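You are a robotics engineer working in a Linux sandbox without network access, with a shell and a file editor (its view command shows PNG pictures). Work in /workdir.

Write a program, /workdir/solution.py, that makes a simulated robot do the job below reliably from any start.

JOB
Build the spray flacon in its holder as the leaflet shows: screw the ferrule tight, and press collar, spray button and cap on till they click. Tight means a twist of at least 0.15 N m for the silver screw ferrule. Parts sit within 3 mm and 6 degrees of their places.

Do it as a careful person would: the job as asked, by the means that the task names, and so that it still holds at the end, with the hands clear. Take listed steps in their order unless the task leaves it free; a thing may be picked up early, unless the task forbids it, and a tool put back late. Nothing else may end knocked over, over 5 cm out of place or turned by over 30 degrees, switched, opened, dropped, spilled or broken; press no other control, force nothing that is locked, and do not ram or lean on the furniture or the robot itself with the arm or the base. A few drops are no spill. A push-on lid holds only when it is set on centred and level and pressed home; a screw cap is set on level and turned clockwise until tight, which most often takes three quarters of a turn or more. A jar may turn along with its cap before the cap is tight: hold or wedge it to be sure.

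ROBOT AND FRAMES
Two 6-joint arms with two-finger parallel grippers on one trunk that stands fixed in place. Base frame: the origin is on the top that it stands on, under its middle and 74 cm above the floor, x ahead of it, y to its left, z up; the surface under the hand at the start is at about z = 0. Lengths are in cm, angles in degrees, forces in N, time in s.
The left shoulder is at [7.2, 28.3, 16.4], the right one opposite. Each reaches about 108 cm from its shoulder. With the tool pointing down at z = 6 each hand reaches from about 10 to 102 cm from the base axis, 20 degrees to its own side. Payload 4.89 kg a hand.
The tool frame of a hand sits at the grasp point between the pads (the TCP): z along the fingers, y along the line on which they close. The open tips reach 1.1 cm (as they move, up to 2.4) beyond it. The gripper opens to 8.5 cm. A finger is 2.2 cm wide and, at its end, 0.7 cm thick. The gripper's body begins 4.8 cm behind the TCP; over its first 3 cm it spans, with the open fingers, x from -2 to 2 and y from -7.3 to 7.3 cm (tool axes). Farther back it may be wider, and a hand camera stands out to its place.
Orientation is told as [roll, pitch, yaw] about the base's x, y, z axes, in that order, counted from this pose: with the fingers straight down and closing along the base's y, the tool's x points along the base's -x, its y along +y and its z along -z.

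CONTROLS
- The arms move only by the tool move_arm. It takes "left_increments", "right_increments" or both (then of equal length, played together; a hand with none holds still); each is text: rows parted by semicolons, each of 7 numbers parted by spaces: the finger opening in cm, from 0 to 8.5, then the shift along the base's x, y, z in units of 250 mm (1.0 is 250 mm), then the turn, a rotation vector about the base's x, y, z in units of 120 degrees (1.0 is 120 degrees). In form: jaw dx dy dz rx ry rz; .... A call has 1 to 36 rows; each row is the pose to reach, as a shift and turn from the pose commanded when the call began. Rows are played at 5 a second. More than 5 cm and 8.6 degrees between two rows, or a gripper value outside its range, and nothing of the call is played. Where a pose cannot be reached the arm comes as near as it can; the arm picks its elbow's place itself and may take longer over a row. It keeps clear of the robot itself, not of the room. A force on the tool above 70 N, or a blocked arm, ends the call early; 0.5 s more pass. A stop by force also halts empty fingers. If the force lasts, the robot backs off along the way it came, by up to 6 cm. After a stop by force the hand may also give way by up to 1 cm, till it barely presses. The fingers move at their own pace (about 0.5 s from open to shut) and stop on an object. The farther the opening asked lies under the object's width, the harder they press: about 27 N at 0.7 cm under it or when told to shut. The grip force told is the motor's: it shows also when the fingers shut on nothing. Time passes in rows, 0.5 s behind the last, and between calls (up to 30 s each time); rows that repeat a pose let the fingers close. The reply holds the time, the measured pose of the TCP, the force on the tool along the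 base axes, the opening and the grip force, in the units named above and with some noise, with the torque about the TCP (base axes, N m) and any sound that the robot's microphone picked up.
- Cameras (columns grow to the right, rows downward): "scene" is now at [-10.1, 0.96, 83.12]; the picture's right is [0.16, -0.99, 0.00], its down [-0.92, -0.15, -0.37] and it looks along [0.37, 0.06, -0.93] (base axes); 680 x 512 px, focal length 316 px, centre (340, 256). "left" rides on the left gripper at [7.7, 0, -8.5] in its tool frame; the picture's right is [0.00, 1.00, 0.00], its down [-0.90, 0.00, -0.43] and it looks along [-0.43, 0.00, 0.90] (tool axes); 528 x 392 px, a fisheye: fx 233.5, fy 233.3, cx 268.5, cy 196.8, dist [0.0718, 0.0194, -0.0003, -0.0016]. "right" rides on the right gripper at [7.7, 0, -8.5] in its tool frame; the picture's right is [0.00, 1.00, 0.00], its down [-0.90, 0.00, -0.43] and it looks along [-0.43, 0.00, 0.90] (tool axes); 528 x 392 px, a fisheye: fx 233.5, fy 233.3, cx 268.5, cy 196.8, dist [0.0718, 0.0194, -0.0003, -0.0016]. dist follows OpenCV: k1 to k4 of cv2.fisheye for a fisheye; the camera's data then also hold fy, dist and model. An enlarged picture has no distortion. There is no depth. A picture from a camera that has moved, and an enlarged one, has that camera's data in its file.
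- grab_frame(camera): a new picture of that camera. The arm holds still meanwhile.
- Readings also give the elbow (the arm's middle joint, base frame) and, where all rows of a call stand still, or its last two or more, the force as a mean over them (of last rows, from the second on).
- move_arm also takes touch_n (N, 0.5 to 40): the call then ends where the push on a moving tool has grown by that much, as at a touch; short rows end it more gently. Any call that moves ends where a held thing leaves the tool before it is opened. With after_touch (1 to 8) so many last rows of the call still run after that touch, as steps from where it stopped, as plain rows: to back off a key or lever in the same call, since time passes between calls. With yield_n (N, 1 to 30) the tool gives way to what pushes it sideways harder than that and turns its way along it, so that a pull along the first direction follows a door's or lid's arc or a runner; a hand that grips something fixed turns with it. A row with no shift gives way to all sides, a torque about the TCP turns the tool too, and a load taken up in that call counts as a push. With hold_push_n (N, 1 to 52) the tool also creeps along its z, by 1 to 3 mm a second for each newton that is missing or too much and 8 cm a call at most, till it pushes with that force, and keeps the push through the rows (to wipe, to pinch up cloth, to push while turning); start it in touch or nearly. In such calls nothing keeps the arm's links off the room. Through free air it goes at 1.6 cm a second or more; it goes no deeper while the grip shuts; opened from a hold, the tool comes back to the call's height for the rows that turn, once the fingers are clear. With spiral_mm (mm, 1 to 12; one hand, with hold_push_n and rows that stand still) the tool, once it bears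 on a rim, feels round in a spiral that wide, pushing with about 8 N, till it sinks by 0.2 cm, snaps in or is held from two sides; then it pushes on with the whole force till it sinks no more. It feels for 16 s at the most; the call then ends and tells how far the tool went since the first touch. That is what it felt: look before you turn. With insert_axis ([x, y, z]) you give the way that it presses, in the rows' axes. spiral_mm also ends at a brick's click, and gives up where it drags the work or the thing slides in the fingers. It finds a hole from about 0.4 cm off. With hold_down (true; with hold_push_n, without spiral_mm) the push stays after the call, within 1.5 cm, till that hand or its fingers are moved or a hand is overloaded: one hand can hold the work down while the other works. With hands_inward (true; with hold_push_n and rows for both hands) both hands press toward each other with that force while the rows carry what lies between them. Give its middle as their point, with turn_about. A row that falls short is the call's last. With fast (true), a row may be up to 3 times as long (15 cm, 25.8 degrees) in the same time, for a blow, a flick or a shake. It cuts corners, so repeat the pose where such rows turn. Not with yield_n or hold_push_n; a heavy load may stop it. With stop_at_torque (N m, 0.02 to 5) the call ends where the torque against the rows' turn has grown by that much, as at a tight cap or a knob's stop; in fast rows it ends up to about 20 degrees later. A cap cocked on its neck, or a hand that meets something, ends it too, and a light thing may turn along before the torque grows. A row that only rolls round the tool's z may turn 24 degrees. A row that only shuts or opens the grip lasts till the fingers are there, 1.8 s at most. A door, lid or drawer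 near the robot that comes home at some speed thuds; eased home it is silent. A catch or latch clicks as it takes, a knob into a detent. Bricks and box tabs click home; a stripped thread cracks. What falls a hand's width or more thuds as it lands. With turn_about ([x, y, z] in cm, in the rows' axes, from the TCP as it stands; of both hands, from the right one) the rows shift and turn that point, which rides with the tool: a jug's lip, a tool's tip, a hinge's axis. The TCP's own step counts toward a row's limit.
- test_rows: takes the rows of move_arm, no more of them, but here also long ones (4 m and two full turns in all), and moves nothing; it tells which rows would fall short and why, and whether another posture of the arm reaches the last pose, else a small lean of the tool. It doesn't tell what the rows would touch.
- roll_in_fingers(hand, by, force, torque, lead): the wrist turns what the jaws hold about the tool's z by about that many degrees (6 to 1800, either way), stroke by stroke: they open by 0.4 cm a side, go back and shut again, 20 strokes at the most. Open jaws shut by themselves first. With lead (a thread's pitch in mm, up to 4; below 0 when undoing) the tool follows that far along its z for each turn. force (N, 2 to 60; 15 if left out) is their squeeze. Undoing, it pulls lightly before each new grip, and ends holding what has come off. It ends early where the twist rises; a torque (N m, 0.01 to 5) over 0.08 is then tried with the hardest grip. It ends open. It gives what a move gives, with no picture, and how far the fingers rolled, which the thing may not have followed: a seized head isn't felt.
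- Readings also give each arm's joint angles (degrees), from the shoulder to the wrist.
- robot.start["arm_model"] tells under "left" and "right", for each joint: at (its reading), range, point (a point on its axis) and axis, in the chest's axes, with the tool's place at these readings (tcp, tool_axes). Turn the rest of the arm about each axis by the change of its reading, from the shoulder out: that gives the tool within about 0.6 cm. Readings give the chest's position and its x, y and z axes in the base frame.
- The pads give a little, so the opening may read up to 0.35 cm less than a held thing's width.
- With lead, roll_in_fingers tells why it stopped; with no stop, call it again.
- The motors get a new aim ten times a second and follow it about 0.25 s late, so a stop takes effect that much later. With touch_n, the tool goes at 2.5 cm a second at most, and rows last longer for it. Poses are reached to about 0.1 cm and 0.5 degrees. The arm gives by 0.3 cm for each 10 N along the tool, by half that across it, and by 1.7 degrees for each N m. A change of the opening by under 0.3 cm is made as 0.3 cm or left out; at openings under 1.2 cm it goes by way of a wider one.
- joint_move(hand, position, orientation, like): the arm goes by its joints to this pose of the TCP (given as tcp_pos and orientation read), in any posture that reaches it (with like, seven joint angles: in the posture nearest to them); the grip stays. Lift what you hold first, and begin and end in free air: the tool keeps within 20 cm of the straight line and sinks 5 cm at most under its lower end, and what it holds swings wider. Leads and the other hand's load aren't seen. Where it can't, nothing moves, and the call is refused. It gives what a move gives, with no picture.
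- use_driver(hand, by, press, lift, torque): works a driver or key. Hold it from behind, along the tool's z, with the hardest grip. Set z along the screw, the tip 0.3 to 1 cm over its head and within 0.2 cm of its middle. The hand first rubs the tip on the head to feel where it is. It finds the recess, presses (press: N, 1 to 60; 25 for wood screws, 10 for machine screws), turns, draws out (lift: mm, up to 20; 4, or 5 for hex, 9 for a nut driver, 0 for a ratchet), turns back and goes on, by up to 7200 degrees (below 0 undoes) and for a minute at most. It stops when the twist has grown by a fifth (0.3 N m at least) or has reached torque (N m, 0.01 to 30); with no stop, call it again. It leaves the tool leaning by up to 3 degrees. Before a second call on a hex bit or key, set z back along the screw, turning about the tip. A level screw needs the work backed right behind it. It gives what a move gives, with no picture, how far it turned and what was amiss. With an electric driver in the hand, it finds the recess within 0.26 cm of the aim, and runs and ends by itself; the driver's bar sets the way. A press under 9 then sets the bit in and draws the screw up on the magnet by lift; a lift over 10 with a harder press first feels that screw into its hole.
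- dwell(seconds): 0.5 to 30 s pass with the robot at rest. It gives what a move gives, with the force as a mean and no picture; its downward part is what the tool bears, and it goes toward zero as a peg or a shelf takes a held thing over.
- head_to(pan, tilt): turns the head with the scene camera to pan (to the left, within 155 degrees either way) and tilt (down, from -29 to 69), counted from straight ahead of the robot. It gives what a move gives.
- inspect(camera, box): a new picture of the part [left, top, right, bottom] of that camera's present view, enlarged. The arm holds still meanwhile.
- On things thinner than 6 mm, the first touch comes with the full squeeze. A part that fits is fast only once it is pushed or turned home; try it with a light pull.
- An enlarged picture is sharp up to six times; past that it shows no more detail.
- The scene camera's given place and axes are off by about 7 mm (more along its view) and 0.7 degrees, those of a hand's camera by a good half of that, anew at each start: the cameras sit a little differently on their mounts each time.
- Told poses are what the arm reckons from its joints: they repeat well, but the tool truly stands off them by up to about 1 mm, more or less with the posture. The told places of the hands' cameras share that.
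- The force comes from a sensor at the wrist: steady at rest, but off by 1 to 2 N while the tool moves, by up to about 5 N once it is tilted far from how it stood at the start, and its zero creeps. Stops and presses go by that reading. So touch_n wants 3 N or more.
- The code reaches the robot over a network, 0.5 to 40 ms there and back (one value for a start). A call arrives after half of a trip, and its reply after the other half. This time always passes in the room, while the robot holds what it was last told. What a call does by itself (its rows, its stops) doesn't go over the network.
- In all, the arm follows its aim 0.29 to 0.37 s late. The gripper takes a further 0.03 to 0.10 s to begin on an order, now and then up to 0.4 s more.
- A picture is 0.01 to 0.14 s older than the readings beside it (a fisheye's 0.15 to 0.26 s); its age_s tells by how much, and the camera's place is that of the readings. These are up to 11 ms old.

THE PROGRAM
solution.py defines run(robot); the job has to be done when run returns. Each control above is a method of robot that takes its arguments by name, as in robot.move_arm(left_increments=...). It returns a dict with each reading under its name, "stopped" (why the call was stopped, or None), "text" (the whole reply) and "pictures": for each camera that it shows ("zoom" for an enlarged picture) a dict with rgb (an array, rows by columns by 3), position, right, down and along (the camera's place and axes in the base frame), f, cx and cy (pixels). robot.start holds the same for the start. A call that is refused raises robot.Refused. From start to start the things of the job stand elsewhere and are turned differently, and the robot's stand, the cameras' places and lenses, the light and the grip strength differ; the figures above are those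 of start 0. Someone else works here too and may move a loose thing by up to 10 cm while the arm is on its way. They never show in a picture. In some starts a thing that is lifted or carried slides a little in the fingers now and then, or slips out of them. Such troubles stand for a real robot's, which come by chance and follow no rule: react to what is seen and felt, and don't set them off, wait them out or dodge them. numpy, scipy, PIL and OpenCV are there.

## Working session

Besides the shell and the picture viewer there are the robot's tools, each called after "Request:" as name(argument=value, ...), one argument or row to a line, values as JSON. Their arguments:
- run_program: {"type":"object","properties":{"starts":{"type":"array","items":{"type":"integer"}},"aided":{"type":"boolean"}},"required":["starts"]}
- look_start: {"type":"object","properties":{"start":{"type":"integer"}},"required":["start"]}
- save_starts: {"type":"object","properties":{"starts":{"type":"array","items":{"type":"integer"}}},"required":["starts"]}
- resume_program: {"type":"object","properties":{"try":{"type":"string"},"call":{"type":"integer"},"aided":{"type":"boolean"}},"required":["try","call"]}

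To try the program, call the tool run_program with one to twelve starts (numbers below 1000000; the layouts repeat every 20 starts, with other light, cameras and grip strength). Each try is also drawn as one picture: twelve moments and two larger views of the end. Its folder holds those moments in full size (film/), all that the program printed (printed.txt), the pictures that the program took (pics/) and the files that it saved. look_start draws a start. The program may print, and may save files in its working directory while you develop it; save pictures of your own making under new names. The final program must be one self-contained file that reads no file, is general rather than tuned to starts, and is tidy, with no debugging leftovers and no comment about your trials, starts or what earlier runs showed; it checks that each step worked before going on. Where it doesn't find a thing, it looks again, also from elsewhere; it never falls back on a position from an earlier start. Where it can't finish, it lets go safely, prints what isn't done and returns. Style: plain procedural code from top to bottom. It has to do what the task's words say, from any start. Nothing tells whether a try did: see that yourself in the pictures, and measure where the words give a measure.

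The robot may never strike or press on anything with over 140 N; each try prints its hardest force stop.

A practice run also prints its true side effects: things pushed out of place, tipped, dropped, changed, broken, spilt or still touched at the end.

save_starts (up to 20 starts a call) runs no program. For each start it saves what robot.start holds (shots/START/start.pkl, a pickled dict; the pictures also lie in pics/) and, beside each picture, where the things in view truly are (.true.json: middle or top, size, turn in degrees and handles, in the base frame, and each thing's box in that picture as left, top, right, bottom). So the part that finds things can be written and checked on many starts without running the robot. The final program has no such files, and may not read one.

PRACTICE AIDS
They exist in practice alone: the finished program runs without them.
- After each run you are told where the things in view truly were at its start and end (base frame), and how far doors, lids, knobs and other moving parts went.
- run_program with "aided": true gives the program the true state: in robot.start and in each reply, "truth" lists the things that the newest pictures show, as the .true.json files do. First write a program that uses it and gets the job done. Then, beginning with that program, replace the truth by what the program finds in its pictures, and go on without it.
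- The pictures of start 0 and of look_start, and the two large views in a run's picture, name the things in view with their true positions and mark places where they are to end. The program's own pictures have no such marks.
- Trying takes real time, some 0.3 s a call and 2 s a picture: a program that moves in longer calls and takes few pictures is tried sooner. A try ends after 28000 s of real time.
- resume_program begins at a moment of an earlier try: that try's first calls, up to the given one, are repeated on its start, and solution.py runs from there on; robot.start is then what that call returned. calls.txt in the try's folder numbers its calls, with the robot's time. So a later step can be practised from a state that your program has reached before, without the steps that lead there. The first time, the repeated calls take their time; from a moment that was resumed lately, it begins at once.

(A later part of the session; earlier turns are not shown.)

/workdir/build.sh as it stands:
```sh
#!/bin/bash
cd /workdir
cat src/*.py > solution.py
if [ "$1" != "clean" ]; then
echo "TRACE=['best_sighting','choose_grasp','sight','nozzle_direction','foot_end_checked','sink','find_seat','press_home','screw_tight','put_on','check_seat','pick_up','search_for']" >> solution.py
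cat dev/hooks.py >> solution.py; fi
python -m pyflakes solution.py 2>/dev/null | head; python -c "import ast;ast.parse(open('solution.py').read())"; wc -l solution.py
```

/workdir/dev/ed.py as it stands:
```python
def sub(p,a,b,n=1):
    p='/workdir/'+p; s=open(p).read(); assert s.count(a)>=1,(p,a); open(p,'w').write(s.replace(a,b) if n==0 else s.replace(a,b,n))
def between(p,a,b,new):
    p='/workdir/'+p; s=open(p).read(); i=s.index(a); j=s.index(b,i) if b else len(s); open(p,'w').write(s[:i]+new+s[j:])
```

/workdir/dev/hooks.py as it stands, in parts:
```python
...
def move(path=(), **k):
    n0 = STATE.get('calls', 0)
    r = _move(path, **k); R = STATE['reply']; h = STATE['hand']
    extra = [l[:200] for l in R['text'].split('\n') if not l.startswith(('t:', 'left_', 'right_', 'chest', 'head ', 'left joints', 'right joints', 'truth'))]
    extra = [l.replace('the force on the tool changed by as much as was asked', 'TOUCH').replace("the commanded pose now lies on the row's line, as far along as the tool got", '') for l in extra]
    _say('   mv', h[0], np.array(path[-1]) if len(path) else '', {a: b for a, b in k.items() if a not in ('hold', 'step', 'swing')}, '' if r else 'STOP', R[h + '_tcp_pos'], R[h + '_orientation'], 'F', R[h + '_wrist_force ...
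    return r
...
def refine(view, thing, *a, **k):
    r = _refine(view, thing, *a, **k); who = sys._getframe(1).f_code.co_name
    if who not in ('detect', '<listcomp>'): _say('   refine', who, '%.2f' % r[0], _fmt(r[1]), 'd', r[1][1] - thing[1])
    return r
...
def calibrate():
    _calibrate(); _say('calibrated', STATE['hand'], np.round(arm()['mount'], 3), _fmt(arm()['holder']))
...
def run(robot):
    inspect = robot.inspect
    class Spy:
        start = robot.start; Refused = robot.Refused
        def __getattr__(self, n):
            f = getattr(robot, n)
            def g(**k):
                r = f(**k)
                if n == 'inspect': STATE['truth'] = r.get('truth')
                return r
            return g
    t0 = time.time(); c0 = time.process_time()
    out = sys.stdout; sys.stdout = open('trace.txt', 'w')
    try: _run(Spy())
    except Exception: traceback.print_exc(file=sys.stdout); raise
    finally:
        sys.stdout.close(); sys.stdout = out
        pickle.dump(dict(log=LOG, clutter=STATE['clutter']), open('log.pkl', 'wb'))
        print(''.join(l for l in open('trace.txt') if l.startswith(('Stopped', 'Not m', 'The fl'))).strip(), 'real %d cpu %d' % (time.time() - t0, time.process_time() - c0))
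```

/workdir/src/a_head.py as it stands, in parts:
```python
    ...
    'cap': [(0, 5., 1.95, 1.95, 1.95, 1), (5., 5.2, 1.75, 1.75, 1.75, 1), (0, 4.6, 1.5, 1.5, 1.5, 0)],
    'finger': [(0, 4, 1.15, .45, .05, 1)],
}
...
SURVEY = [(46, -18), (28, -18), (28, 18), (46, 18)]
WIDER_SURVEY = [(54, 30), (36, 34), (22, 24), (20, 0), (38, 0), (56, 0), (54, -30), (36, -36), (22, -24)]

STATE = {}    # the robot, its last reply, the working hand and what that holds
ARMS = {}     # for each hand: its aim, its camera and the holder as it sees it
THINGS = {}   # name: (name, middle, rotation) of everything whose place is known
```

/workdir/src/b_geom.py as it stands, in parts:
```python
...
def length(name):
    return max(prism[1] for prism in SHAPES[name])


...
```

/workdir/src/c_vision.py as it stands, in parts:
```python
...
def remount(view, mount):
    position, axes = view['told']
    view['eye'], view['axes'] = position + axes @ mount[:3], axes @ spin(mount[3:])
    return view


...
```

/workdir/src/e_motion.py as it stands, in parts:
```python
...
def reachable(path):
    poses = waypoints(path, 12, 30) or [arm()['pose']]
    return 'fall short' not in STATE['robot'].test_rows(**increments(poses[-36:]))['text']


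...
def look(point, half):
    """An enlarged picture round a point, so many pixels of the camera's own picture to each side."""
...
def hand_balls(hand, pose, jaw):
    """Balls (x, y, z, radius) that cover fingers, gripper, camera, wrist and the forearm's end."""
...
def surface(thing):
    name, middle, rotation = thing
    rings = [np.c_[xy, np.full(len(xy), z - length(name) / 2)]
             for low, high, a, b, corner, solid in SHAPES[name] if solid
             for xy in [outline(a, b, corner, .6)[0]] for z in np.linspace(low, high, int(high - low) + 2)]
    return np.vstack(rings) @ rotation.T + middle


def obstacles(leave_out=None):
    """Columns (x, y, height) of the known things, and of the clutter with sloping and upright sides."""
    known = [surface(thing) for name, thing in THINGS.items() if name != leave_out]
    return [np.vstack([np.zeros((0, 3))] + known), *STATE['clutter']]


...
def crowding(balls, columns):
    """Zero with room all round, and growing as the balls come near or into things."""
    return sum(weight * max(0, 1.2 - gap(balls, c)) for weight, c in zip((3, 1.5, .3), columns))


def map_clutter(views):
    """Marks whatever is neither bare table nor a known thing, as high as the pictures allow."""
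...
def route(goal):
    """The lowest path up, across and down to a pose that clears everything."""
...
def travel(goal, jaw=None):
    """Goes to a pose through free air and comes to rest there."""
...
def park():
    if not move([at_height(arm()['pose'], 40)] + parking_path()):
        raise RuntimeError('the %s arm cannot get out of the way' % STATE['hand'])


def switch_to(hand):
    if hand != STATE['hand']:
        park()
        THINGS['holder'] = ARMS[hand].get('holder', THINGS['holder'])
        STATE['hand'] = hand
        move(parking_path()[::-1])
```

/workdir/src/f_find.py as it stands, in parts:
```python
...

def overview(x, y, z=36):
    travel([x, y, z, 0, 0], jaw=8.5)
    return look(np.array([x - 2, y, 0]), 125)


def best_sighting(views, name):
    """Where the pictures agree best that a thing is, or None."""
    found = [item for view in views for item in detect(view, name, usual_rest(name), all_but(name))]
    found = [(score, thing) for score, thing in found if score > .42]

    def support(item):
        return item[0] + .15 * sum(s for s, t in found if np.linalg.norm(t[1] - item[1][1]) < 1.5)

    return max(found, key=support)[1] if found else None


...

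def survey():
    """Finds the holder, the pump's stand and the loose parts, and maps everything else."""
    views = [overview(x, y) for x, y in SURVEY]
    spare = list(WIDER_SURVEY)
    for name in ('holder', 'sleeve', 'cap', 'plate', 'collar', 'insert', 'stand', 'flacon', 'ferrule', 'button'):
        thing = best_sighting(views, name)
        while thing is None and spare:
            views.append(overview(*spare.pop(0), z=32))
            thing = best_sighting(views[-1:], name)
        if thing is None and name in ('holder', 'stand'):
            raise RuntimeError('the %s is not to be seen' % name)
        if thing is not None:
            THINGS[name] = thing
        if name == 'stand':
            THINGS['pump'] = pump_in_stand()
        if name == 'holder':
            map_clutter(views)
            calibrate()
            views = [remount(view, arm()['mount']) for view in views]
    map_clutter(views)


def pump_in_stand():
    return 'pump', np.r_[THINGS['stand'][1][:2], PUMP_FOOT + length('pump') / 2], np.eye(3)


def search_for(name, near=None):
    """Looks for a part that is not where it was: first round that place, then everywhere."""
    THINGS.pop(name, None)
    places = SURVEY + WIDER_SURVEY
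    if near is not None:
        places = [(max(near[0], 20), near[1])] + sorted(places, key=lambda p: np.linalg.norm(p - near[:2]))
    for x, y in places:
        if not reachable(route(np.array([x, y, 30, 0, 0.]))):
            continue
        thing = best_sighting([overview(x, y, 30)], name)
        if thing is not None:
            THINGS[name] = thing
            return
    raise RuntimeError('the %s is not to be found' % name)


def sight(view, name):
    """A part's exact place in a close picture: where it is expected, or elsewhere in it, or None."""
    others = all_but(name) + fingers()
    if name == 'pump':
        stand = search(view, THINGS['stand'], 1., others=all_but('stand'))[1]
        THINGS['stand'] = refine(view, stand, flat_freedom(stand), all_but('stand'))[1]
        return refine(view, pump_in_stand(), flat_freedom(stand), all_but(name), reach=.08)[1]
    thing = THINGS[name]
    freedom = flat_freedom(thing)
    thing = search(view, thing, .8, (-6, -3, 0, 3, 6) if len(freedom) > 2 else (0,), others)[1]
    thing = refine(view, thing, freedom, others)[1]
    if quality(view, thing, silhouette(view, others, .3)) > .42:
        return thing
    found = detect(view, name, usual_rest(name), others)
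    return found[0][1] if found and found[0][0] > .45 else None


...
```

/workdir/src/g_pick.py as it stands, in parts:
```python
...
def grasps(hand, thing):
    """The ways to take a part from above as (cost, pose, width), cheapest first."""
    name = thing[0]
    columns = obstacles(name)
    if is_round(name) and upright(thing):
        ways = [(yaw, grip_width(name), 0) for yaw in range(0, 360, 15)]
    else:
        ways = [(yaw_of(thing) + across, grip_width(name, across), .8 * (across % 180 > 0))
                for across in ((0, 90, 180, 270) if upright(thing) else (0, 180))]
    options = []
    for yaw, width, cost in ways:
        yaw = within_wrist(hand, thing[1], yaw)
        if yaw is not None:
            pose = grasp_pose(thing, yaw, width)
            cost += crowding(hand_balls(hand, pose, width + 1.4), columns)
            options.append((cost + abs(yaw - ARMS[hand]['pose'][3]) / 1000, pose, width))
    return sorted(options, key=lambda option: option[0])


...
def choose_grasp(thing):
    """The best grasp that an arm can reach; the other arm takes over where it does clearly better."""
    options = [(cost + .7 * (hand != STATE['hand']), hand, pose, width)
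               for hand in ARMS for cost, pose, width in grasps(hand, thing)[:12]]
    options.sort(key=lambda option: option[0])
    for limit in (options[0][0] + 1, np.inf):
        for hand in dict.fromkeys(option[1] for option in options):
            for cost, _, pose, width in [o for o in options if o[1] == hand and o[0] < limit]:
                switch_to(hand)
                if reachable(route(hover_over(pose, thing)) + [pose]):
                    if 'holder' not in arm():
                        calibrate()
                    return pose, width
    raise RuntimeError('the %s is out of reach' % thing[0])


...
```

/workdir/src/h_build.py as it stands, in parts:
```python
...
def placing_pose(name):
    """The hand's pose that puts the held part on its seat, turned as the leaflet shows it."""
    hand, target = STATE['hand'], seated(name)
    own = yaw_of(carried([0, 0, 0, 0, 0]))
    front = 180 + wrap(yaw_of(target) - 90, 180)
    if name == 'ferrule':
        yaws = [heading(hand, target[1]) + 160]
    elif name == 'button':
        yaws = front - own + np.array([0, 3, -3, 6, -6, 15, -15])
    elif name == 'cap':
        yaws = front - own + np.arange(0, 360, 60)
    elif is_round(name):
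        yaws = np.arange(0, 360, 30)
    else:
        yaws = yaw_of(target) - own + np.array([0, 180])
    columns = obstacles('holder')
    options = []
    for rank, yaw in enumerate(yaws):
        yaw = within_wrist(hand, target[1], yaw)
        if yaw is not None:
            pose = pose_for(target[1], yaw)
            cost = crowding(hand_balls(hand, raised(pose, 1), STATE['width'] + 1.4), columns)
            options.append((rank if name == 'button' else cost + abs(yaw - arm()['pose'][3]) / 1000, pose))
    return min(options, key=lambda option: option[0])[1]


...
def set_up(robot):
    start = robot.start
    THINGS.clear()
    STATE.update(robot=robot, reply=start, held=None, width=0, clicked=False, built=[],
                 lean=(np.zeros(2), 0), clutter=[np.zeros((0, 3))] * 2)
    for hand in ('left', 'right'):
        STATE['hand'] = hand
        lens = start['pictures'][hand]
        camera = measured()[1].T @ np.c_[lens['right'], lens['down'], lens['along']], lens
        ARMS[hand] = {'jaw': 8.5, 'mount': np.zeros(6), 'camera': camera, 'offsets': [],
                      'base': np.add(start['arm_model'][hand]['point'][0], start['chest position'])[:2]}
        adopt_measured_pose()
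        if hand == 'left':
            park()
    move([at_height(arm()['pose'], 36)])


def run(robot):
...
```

View /workdir/pics/m.png

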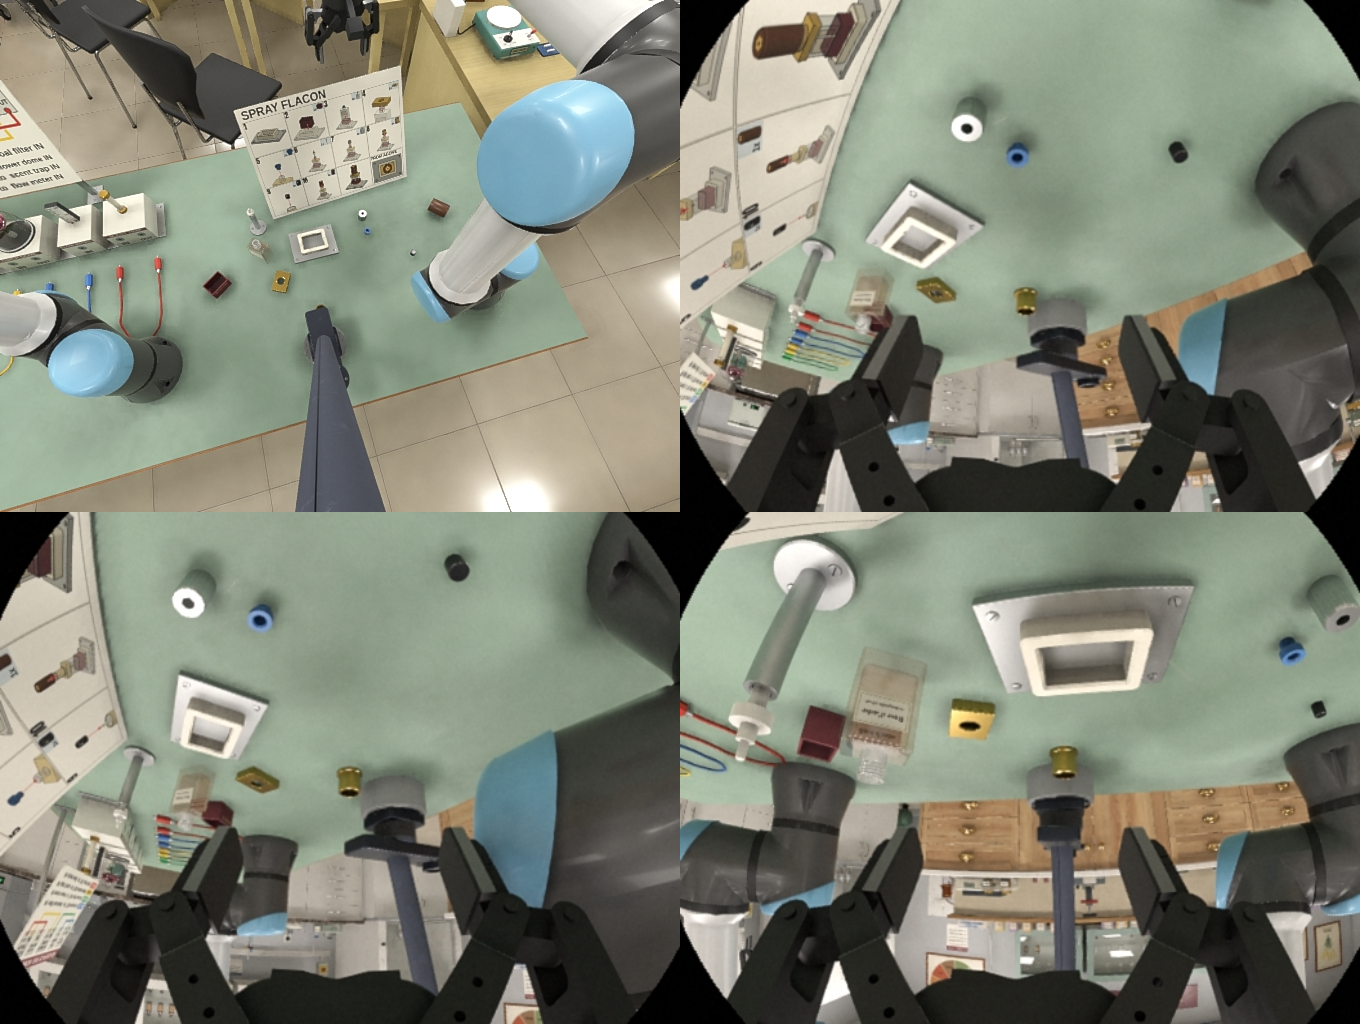

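```bash
cd /workdir && python - <<'E'
exec(open('dev/ed.py').read())
sub('src/a_head.py',"    'finger':","""    'arm base': [(0, 23, 7.6, 7.6, 7.6, 1)],
    'mast': [(0, 4.7, 5.2, 5.2, 5.2, 1), (4.7, 9.4, 6.8, 2.4, .5, 1)],
    'finger':""")
sub('src/e_motion.py',"""    known = [surface(thing) for name, thing in THINGS.items() if name != leave_out]
    return [np.vstack([np.zeros((0, 3))] + known), *STATE['clutter']]""","""    known = [surface(thing) for name, thing in THINGS.items() if name != leave_out]
    return [np.vstack(STATE['own body'] + known), *STATE['clutter']]""")
sub('src/h_build.py',"""        if hand == 'left':
            park()
""","""        if hand == 'left':
            park()
    feet = [('mast', (0, 0))] + [('arm base', ARMS[hand]['base']) for hand in ARMS]
    STATE['own body'] = [surface((name, np.r_[xy, length(name) / 2], np.eye(3))) for name, xy in feet]
""")
between('src/f_find.py','def overview','def best_sighting','''def overviews(places, height):
    """Pictures from above those of the places that the working hand can get to, one after the other."""
    for x, y in places:
        pose = np.array([x, y, height, 0, 0.])
        if reachable(route(pose)) and travel(pose, jaw=8.5):
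            yield look(np.array([x - 2, y, 0]), 125)


''')
between('src/f_find.py','def survey','def pump_in_stand','''def survey():
    """Finds the holder, the pump's stand and the loose parts, and maps everything else."""
    views = list(overviews(SURVEY, 36))
    for name in ('holder', 'sleeve', 'cap', 'plate', 'collar', 'insert', 'stand', 'flacon', 'ferrule', 'button'):
        thing = best_sighting(views, name)
        if thing is not None:
            THINGS[name] = thing
        elif name in ('holder', 'stand'):
            search_for(name)
        if name == 'stand':
            THINGS['pump'] = pump_in_stand()
        if name == 'holder':
            map_clutter(views)
            calibrate()
            views = [remount(view, ARMS['right']['mount']) for view in views]
    map_clutter(views)


''')
between('src/f_find.py','def search_for','def sight','''def search_for(name, near=None):
    """Looks for a thing whose place is not known: first round where it was, then everywhere."""
    THINGS.pop(name, None)
    places = SURVEY + WIDER_SURVEY
    if near is not None:
        places = [near[:2]] + sorted(places, key=lambda place: np.linalg.norm(place - near[:2]))
    for hand in sorted(ARMS, key=lambda hand: hand != STATE['hand']):
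        switch_to(hand)
        for view in overviews(places, 28):
            thing = best_sighting([view], name)
            if thing is not None:
                THINGS[name] = thing
                return
    raise RuntimeError('the %s is not to be found' % name)


''')
sub('src/a_head.py',"WIDER_SURVEY = [(54, 30), (36, 34), (22, 24), (20, 0), (38, 0), (56, 0), (54, -30), (36, -36), (22, -24)]",
"WIDER_SURVEY = [(36, 0), (20, 8), (20, -8), (22, 24), (38, 36), (52, 26), (52, 0), (52, -26), (38, -36), (22, -24)]")
sub('src/g_pick.py',"grasps(hand, thing)[:12]]","grasps(hand, thing)]")
sub('src/g_pick.py',"""    options = []
    for yaw, width, cost in ways:""","""    stretch = np.linalg.norm(thing[1][:2] - ARMS[hand]['base'])
    options = []
    for yaw, width, cost in ways:""")
sub('src/g_pick.py',"cost += crowding(hand_balls(hand, pose, width + 1.4), columns)","cost += crowding(hand_balls(hand, pose, width + 1.4), columns) + 2 * (not 24 < stretch < 84)")
sub('dev/hooks.py',"if who not in ('detect', '<listcomp>'):","if who not in ('detect', '<listcomp>', 'measure_in_hand'):")
sub('dev/hooks.py',"'right joints', 'truth'","'right joints', 'truth', 'stops so far'")
sub('dev/hooks.py',"    except Exception: traceback.print_exc(file=sys.stdout); raise","    except Exception: traceback.print_exc(file=sys.stdout); print('Stopped: CRASH', traceback.format_exc()[-300:].replace('\\n', ' '))")
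E
./build.sh
```

```text
1373 solution.py
```

Request:
run_program(
  starts=[41,42,43,44],
  aided=true,
)

```text
start 41: the program ran to its end; ended at 430 s after 247 calls; force stops 0; side effects: none; picture: runs/018_start41/film.png
truly, at the start (base frame, cm): leather sleeve middle [46.1, 37.5, 1.8], turned 71.0 degrees; square flacon middle [21.5, -1.4, 4.5], turned -118.0 degrees; gold shoulder plate middle [29.3, 29.9, 0.6], turned -38.0 degrees; blue neck insert middle [12.9, 29.8, 0.8], turned 120.0 degrees; dip tube pump middle [42.0, 20.5, 5.8], turned -90.0 degrees; silver screw ferrule middle [29.2, -19.9, 1.3], turned -104.0 degrees; gold collar middle [30.3, -4.9, 1.6], turned -10.0 degrees; black spray button middle [27.1, 21.9, 0.7], turned -46.0 degrees; walnut cap middle [35.7, -17.3, 1.9], turned 81.0 degrees; flacon leaflet middle [56.7, 6.8, 13.3], turned -95.0 degrees; red hose coupling middle [37.9, 48.5, 0.8], turned -90.0 degrees; red hose coupling middle [37.9, 58.5, 0.8], turned -90.0 degrees; blue hose coupling middle [37.9, 66.5, 0.8], turned -90.0 degrees
truly, at the end (base frame, cm): leather sleeve middle [33.0, 6.5, 2.6], turned 90.0 degrees; square flacon middle [33.0, 6.6, 5.7], turned -90.0 degrees; gold shoulder plate middle [32.9, 6.6, 8.1], turned -90.0 degrees; blue neck insert middle [32.9, 6.6, 10.0], turned 104.0 degrees; dip tube pump middle [33.0, 6.6, 7.7], turned -77.0 degrees; gold collar middle [33.0, 6.6, 10.3], turned -25.0 degrees; black spray button middle [33.0, 6.6, 12.9], turned -91.0 degrees; walnut cap middle [33.0, 6.6, 11.8], turned 91.0 degrees; flacon leaflet middle [56.7, 6.8, 13.3], turned -95.0 degrees
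The flacon is built. real 722 cpu 28

start 42: the program ran to its end; ended at 307 s after 205 calls; force stops 1, the hardest at 70 N; side effects: none; picture: runs/018_start42/film.png
truly, at the start (base frame, cm): leather sleeve middle [22.4, 23.4, 1.8], turned 126.0 degrees; square flacon middle [28.1, 10.6, 4.5], turned 49.0 degrees; gold shoulder plate middle [19.3, 7.3, 0.6], turned 154.0 degrees; blue neck insert middle [27.4, -19.0, 0.8], turned -167.0 degrees; dip tube pump middle [37.0, 10.5, 5.8], turned -90.0 degrees; silver screw ferrule middle [32.4, -19.0, 1.3], turned 159.0 degrees; gold collar middle [8.6, -1.1, 1.6], turned 166.0 degrees; black spray button middle [18.1, -29.3, 0.7], turned -22.0 degrees; walnut cap middle [28.8, -40.6, 1.9], turned 44.0 degrees; flacon leaflet middle [49.9, -14.2, 13.3], turned -85.0 degrees; red hose coupling middle [32.9, 38.5, 0.8], turned -90.0 degrees
truly, at the end (base frame, cm): leather sleeve middle [28.0, -3.5, 2.6], turned 90.0 degrees; square flacon middle [23.9, 12.2, 4.5], turned -3.0 degrees; gold shoulder plate middle [24.0, 12.2, 6.9], turned -3.0 degrees; blue neck insert middle [23.9, 12.2, 8.8], turned 87.0 degrees; dip tube pump middle [23.9, 12.2, 6.5], turned 172.0 degrees; silver screw ferrule middle [23.9, 12.2, 9.2], turned 166.0 degrees; gold collar middle [8.6, -1.1, 1.6], turned 166.0 degrees; black spray button middle [18.1, -29.3, 0.7], turned -22.0 degrees; walnut cap middle [28.8, -40.6, 1.9], turned 44.0 degrees; flacon leaflet middle [49.9, -14.2, 13.3], turned -85.0 degrees
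Stopped: the ferrule is not to be found.
Not mounted: ferrule, collar, button, cap. real 563 cpu 30

start 43: the program ran to its end; ended at 320 s after 219 calls; force stops 1, the hardest at 70 N; side effects: none; picture: runs/018_start43/film.png
truly, at the start (base frame, cm): leather sleeve middle [46.9, 22.2, 1.8], turned -5.0 degrees; square flacon middle [24.5, 23.1, 4.5], turned 104.0 degrees; gold shoulder plate middle [4.2, 9.9, 0.6], turned -57.0 degrees; blue neck insert middle [37.5, 12.8, 0.8], turned -28.0 degrees; dip tube pump middle [37.0, 20.5, 5.8], turned -90.0 degrees; silver screw ferrule middle [14.7, -6.1, 1.3], turned 178.0 degrees; gold collar middle [15.4, -13.1, 1.6], turned 135.0 degrees; black spray button middle [30.8, -24.4, 0.7], turned 131.0 degrees; walnut cap middle [16.5, 6.8, 1.9], turned -53.0 degrees; flacon leaflet middle [53.9, -6.6, 13.3], turned -88.0 degrees; red hose coupling middle [32.9, 48.5, 0.8], turned -90.0 degrees; red hose coupling middle [32.9, 58.5, 0.8], turned -90.0 degrees; blue hose coupling middle [32.9, 66.5, 0.8], turned -90.0 degrees
truly, at the end (base frame, cm): leather sleeve middle [28.0, 6.5, 2.6], turned -91.0 degrees; square flacon middle [28.1, -8.2, 4.5], turned 84.0 degrees; gold shoulder plate middle [28.2, -8.2, 6.9], turned -96.0 degrees; blue neck insert middle [28.2, -8.2, 8.8], turned -18.0 degrees; dip tube pump middle [28.2, -8.2, 6.5], turned -95.0 degrees; silver screw ferrule middle [28.1, -8.2, 9.2], turned 45.0 degrees; gold collar middle [15.4, -13.1, 1.6], turned 135.0 degrees; black spray button middle [30.8, -24.4, 0.7], turned 131.0 degrees; walnut cap middle [16.5, 6.8, 1.9], turned -53.0 degrees
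Stopped: the ferrule is not to be found.
Not mounted: ferrule, collar, button, cap. real 558 cpu 32

start 44: the program ran to its end; ended at 196 s after 130 calls; force stops 0; side effects: none; picture: runs/018_start44/film.png
truly, at the start (base frame, cm): leather sleeve middle [20.0, 8.9, 1.8], turned -102.0 degrees; square flacon middle [22.9, -12.3, 4.5], turned 140.0 degrees; gold shoulder plate middle [39.5, -9.0, 0.6], turned -41.0 degrees; blue neck insert middle [28.8, -24.1, 0.8], turned -94.0 degrees; dip tube pump middle [37.0, 10.5, 5.8], turned -90.0 degrees; silver screw ferrule middle [12.0, -25.2, 1.3], turned -57.0 degrees; gold collar middle [14.7, -1.5, 1.6], turned -168.0 degrees; black spray button middle [31.6, 7.8, 0.7], turned 41.0 degrees; walnut cap middle [35.9, -22.7, 1.9], turned -80.0 degrees; flacon leaflet middle [54.8, -13.6, 13.3], turned -92.0 degrees; red hose coupling middle [32.9, 38.5, 0.8], turned -90.0 degrees
truly, at the end (base frame, cm): leather sleeve middle [28.0, -3.5, 2.6], turned -90.0 degrees; square flacon middle [28.0, -3.6, 5.7], turned 90.0 degrees; gold shoulder plate middle [28.0, -3.6, 8.1], turned -90.0 degrees; blue neck insert middle [28.0, -3.6, 10.0], turned -107.0 degrees; dip tube pump middle [37.0, 10.5, 5.8], turned -90.0 degrees; silver screw ferrule middle [12.0, -25.2, 1.3], turned -57.0 degrees; gold collar middle [14.7, -1.5, 1.6], turned -168.0 degrees; black spray button middle [31.6, 7.8, 0.7], turned 41.0 degrees; walnut cap middle [35.9, -22.7, 1.9], turned -80.0 degrees; flacon leaflet middle [54.8, -13.6, 13.3], turned -92.0 degrees
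Stopped: the insert does not sit right.
Not mounted: insert, pump, ferrule, collar, button, cap. real 336 cpu 19
```

```bash
cd /workdir; cat > dev/tr.sh <<'E'
#!/bin/bash
# tr.sh run from to
f=$(ls -d /workdir/runs/$1*|head -1)/trace.txt
awk -v a=${2:-0} -v b=${3:-99999} '($1+0>=a && $1+0<=b)' $f | sed "s/stopped in row \([0-9]*\) ([a-z]* hand): /r\1 /; s/  */ /g; s/'touch_n'/t/; s/'hold_push_n'/push/; s/'stop_at_torque'/tq/; s/ {} / /; s/\[ /[/g; s/\. / /g; s/\.\]/]/g; s/ \]/]/g" | cut -c1-${4:-210}
E
chmod +x dev/tr.sh; for s in 42 43; do dev/tr.sh 018_start$s | awk '/pick_up \(ferrule\)/{f=1} f{print} /put_on \(ferrule\)/{exit}'; done; dev/tr.sh 018_start44 | tail -22
```

```text
 159.8 pick_up (ferrule) -> True
 164.6 mv r [28.21 -3.36 17.7 202.76 0] [28.19, -3.33, 17.71] [0.2, 0.0, -157.3] F [-0.7, -0.5, 0.4] T 0.01 w 2.37 44.5 
 164.6 look #24 measure_in_hand
 164.6 in hand ferrule@[28.2 -3.38 15.73] y112.7 t0.1 d [0.02 -0.04 0.02] dyaw 0.0 above 5.33 [([28.2, -3.3, 15.7], 0)]
 166.3 mv r [28.19 -3.32 17.7 202.76 0] [28.2, -3.34, 17.71] [0.2, 0.0, -157.4] F [-0.6, -0.5, 0.2] T 0.01 w 2.37 44.9 
 170.7 mv r [28.19 -3.32 12.22 202.76 0] {t: 5} STOP [28.16, -3.36, 12.85] [0.0, 0.0, -157.4] F [-0.8, -0.5, 1.6] T 0.03 w 2.37 44.9 ['r19 TOUCH; ']
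 170.7 sink (ferrule) -> True
 170.7 find_seat (ferrule, 202.76, [-0.7 -0.5 0.4]) -> True
 177.0 mv r [28.19 -3.32 12.85 -107.19 0] {push: 4, tq: 0.08} [28.16, -3.32, 12.67] [-0.1, -0.3, -107.2] F [-0.6, -2.2, 4.7] T 0.04 w 2.37 45.3 
 177.9 mv r [28.15, -3.35, 12.69] [-0.1, 0.0, -107.3] F [0.2, -1.2, -0.7] T 0.03 w 2.37 44.7 
 179.1 mv r {'jaw': 3.8} [28.19, -3.27, 12.77] [-0.1, 0.0, -107.3] F [-0.1, 0.4, 0.8] T 0.01 w 3.84 0.0 
 183.4 mv r [28.2 -3.37 12.77 202.81 0] [28.21, -3.34, 12.83] [-0.1, 0.5, -157.1] F [-0.1, -0.1, 0.5] T 0.01 w 3.84 0.1 
 184.5 mv r {'jaw': 0} [28.23, -3.34, 12.85] [0.0, -0.1, -157.2] F [0.1, -0.4, 0.1] T 0.0 w 2.4 44.7 
 194.8 mv r [28.2 -3.37 12.77 -107.19 0] {push: 4, tq: 0.08} [28.18, -3.39, 12.65] [-0.1, -0.3, -107.4] F [-3.2, 0.4, 4.3] T 0.04 w 2.4 45.3 
 195.7 mv r [28.19, -3.4, 12.66] [-0.1, -0.2, -107.4] F [-3.3, 0.4, 1.2] T 0.04 w 2.4 44.9 
 196.8 mv r {'jaw': 3.8} [28.21, -3.41, 12.67] [0.3, 0.3, -107.4] F [-0.4, 0.2, 0.9] T 0.02 w 3.81 0.0 
 201.1 mv r [28.2 -3.37 12.67 202.81 0] [28.2, -3.35, 12.73] [0.5, 0.0, -157.0] F [-0.5, -0.2, 0.1] T 0.03 w 3.81 0.0 
 202.2 mv r {'jaw': 0} [28.22, -3.37, 12.74] [-0.1, 0.0, -157.1] F [0.2, -0.6, 0.9] T 0.02 w 2.37 44.8 
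 204.9 mv r [28.2 -3.37 12.67 -107.19 0] {push: 4, tq: 0.08} STOP [28.14, -3.43, 12.66] [0.3, 0.1, 96.3] F [-2.2, 0.2, 2.3] T -0.24 w 2.31 44.8 ['r11 the torque grew by the amount asked; the commanded pose is n
 205.8 mv r [28.15, -3.45, 12.67] [0.3, 0.0, 97.6] F [-2.8, 1.1, 0.7] T -0.11 w 2.31 44.8 
 207.2 mv r [28.14 -3.43 12.66 26.3 0] {tq: 0.22} STOP [28.15, -3.42, 12.67] [0.1, 0.3, 91.7] F [0.3, -0.5, 0.5] T 0.01 w 2.31 44.9 ['r4 the torque grew by the amount asked; the commanded pose is now the measur
 207.2 screw_tight ([-0.7 -0.5 0.4]) -> False
 207.2 put_on (ferrule) -> False
 178.9 pick_up (ferrule) -> True
 186.8 mv l [27.94 6.36 17.71 120.13 0] [27.98, 6.34, 17.69] [-0.2, -0.1, 119.8] F [0.6, 0.1, 0.2] T 0.01 w 2.39 38.7 
 186.8 look #28 measure_in_hand
 186.8 in hand ferrule@[27.94 6.33 15.84] y-120.2 t0.2 d [-0.04 -0.02 0.16] dyaw 0.0 above 5.44 [([28.0, 6.4, 15.7], 0)]
 188.4 mv l [27.97 6.38 17.71 120.13 0] [27.97, 6.34, 17.69] [-0.2, -0.1, 119.8] F [0.7, -0.1, 0.3] T 0.01 w 2.39 39.1 
 192.7 mv l [27.97 6.38 12.12 120.13 0] {t: 5} STOP [27.98, 6.42, 12.83] [0.3, -0.3, 120.3] F [0.2, 0.6, 2.3] T -0.01 w 2.39 38.3 ['r19 TOUCH; ']
 192.7 sink (ferrule) -> True
 192.7 find_seat (ferrule, 120.13, [0.6 0.1 0.2]) -> True
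 199.0 mv l [27.97 6.38 12.83 -189.81 0] {push: 4, tq: 0.08} [27.97, 6.45, 12.64] [0.1, -0.1, 170.2] F [0.4, 2.4, 0.8] T 0.0 w 2.39 38.6 
 199.8 mv l [27.97, 6.45, 12.64] [0.1, -0.1, 170.2] F [0.4, 1.8, 0.5] T 0.0 w 2.39 38.2 
 200.8 mv l {'jaw': 3.8} [27.98, 6.42, 12.65] [0.0, 0.0, 170.2] F [0.4, 0.3, 0.7] T -0.02 w 3.8 0.2 
 205.0 mv l [27.93 6.36 12.65 120.19 0] [28.0, 6.36, 12.61] [0.1, 0.1, 120.2] F [1.0, -0.1, 0.3] T -0.01 w 3.8 0.0 
 206.0 mv l {'jaw': 0} [27.9, 6.34, 12.66] [-0.1, 0.1, 120.2] F [1.7, 0.5, 0.3] T 0.02 w 2.32 38.8 
 211.8 mv l [27.93 6.36 12.65 -189.81 0] {push: 4, tq: 0.08} STOP [27.91, 6.38, 12.4] [-0.1, -0.2, 170.1] F [0.7, 2.0, 3.9] T 0.01 w 2.32 38.6 
 212.6 mv l [27.89, 6.34, 12.43] [-0.3, 0.2, 170.1] F [0.2, 3.2, 0.6] T 0.01 w 2.32 38.4 
 213.6 mv l {'jaw': 3.8} [27.88, 6.36, 12.54] [0.3, 0.3, 170.1] F [0.6, 0.4, 0.3] T -0.01 w 3.84 0.1 
 217.8 mv l [27.93 6.36 12.54 120.19 0] [27.91, 6.32, 12.61] [0.2, 0.1, 120.3] F [0.0, 0.9, 0.8] T -0.02 w 3.84 0.2 
 218.8 mv l {'jaw': 0} [27.92, 6.32, 12.63] [0.2, 0.1, 120.3] F [0.3, 1.0, 1.3] T -0.02 w 2.36 39.3 
 222.2 mv l [27.93 6.36 12.54 -189.81 0] {push: 4, tq: 0.08} STOP [27.9, 6.37, 12.57] [0.4, 0.1, 20.6] F [0.2, 1.4, 1.5] T -0.09 w 2.36 38.7 ['r9 the torque grew by the amount asked; the commanded pose is now t
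 223.0 mv l [27.9, 6.41, 12.57] [0.1, 0.2, 20.6] F [0.5, 2.3, 0.8] T -0.05 w 2.36 38.9 
 225.6 mv l [27.9 6.37 12.57 -49.4 0] {tq: 0.22} STOP [27.87, 6.43, 12.57] [-0.2, 0.3, 4.8] F [0.5, 0.4, 0.5] T 0.0 w 2.32 38.2 ['r7 the torque grew by the amount asked; the commanded pose is now the measured o
 225.6 screw_tight ([0.6 0.1 0.2]) -> False
 225.6 put_on (ferrule) -> False
 175.9 mv l [28.55 -3.47 13.73 90 0] [28.61, -3.44, 13.74] [-0.1, 0.0, 90.0] F [-0.1, 0.0, -0.4] T 0.0 w 1.81 36.7 
 177.0 mv l [28.55 -3.47 11.95 90 0] {t: 5} STOP [28.51, -3.44, 13.43] [-0.1, 0.0, 90.0] F [-1.1, 0.2, 0.9] T 0.0 w 1.81 36.9 ['r3 TOUCH; ']
 178.1 mv l [28.55 -3.47 11.96 90 0] {t: 9} STOP [28.56, -3.48, 13.43] [-0.1, 0.0, 90.0] F [-0.3, 0.5, 1.7] T 0.0 w 1.81 36.9 ['r3 TOUCH; ']
 178.1 look #30 measure_in_hand
 178.1 in hand insert@[28.41 -3.46 10.93] y-14.9 t0.1 d [0.01 0 0.02] dyaw 0.0 above 0.88 [([28.5, -3.6, 10.9], 0)]
 178.1 sink (insert) -> False
 179.3 mv l [28.55 -3.47 13.73 90 0] [28.55, -3.48, 13.73] [-0.1, 0.0, 90.0] F [0.1, 0.1, 0.1] T 0.0 w 1.81 36.8 
 180.1 mv l [28.54 -3.37 13.73 90 0] [28.55, -3.37, 13.73] [-0.1, 0.0, 90.0] F [0.2, -0.2, 0.4] T 0.0 w 1.81 36.7 
 190.9 mv l {push: 8, 'spiral_mm': 4} STOP [28.07, -3.45, 12.57] [-0.2, 0.2, 90.0] F [-1.0, 0.1, 1.8] T 0.0 w 1.81 36.8 ['the left tool went since the first touch: [-0.51, -0.07, -0.85]', 'r3 it sank and bears 
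 191.7 mv l [28.06, -3.45, 12.58] [-0.2, 0.2, 90.0] F [-0.8, 0.0, 0.5] T 0.0 w 1.81 36.8 
 192.7 mv l [28.07 -3.45 11.94 90 0] {t: 5} STOP [28.08, -3.46, 12.58] [-0.2, 0.2, 90.0] F [-0.3, 0.1, 1.4] T 0.0 w 1.81 37.4 ['r3 TOUCH; ']
 192.7 sink (insert) -> True
 192.7 find_seat (insert, 90.00, [-0.5 -0.5 0.4]) -> True
 192.7 put_on (insert) -> True
 193.9 mv l {'jaw': 3.2199999999999998} [28.08, -3.47, 12.58] [-0.2, 0.2, 90.0] F [-0.4, 0.1, 0.6] T 0.0 w 3.21 0.0 
 195.2 mv l [28.07 -3.45 15.33 90 0] [28.06, -3.46, 15.3] [-0.2, 0.2, 90.0] F [0.1, 0.3, -0.3] T -0.01 w 3.21 0.0 
 195.2 look #31 check_seat
 195.2 refine check_seat 0.04 insert@[28.4 -3.35 10.05] y90.7 t0.0 d [0.02 -0.01 0]
 195.2 check_seat (insert) -> False
Stopped: the insert does not sit right.
 196.3 mv l [28.07 -3.45 23.33 90 0] [28.1, -3.41, 23.35] [0.2, -0.2, 90.0] F [0.4, -0.6, -0.1] T 0.0 w 3.21 0.1 
Not mounted: insert, pump, ferrule, collar, button, cap.
```

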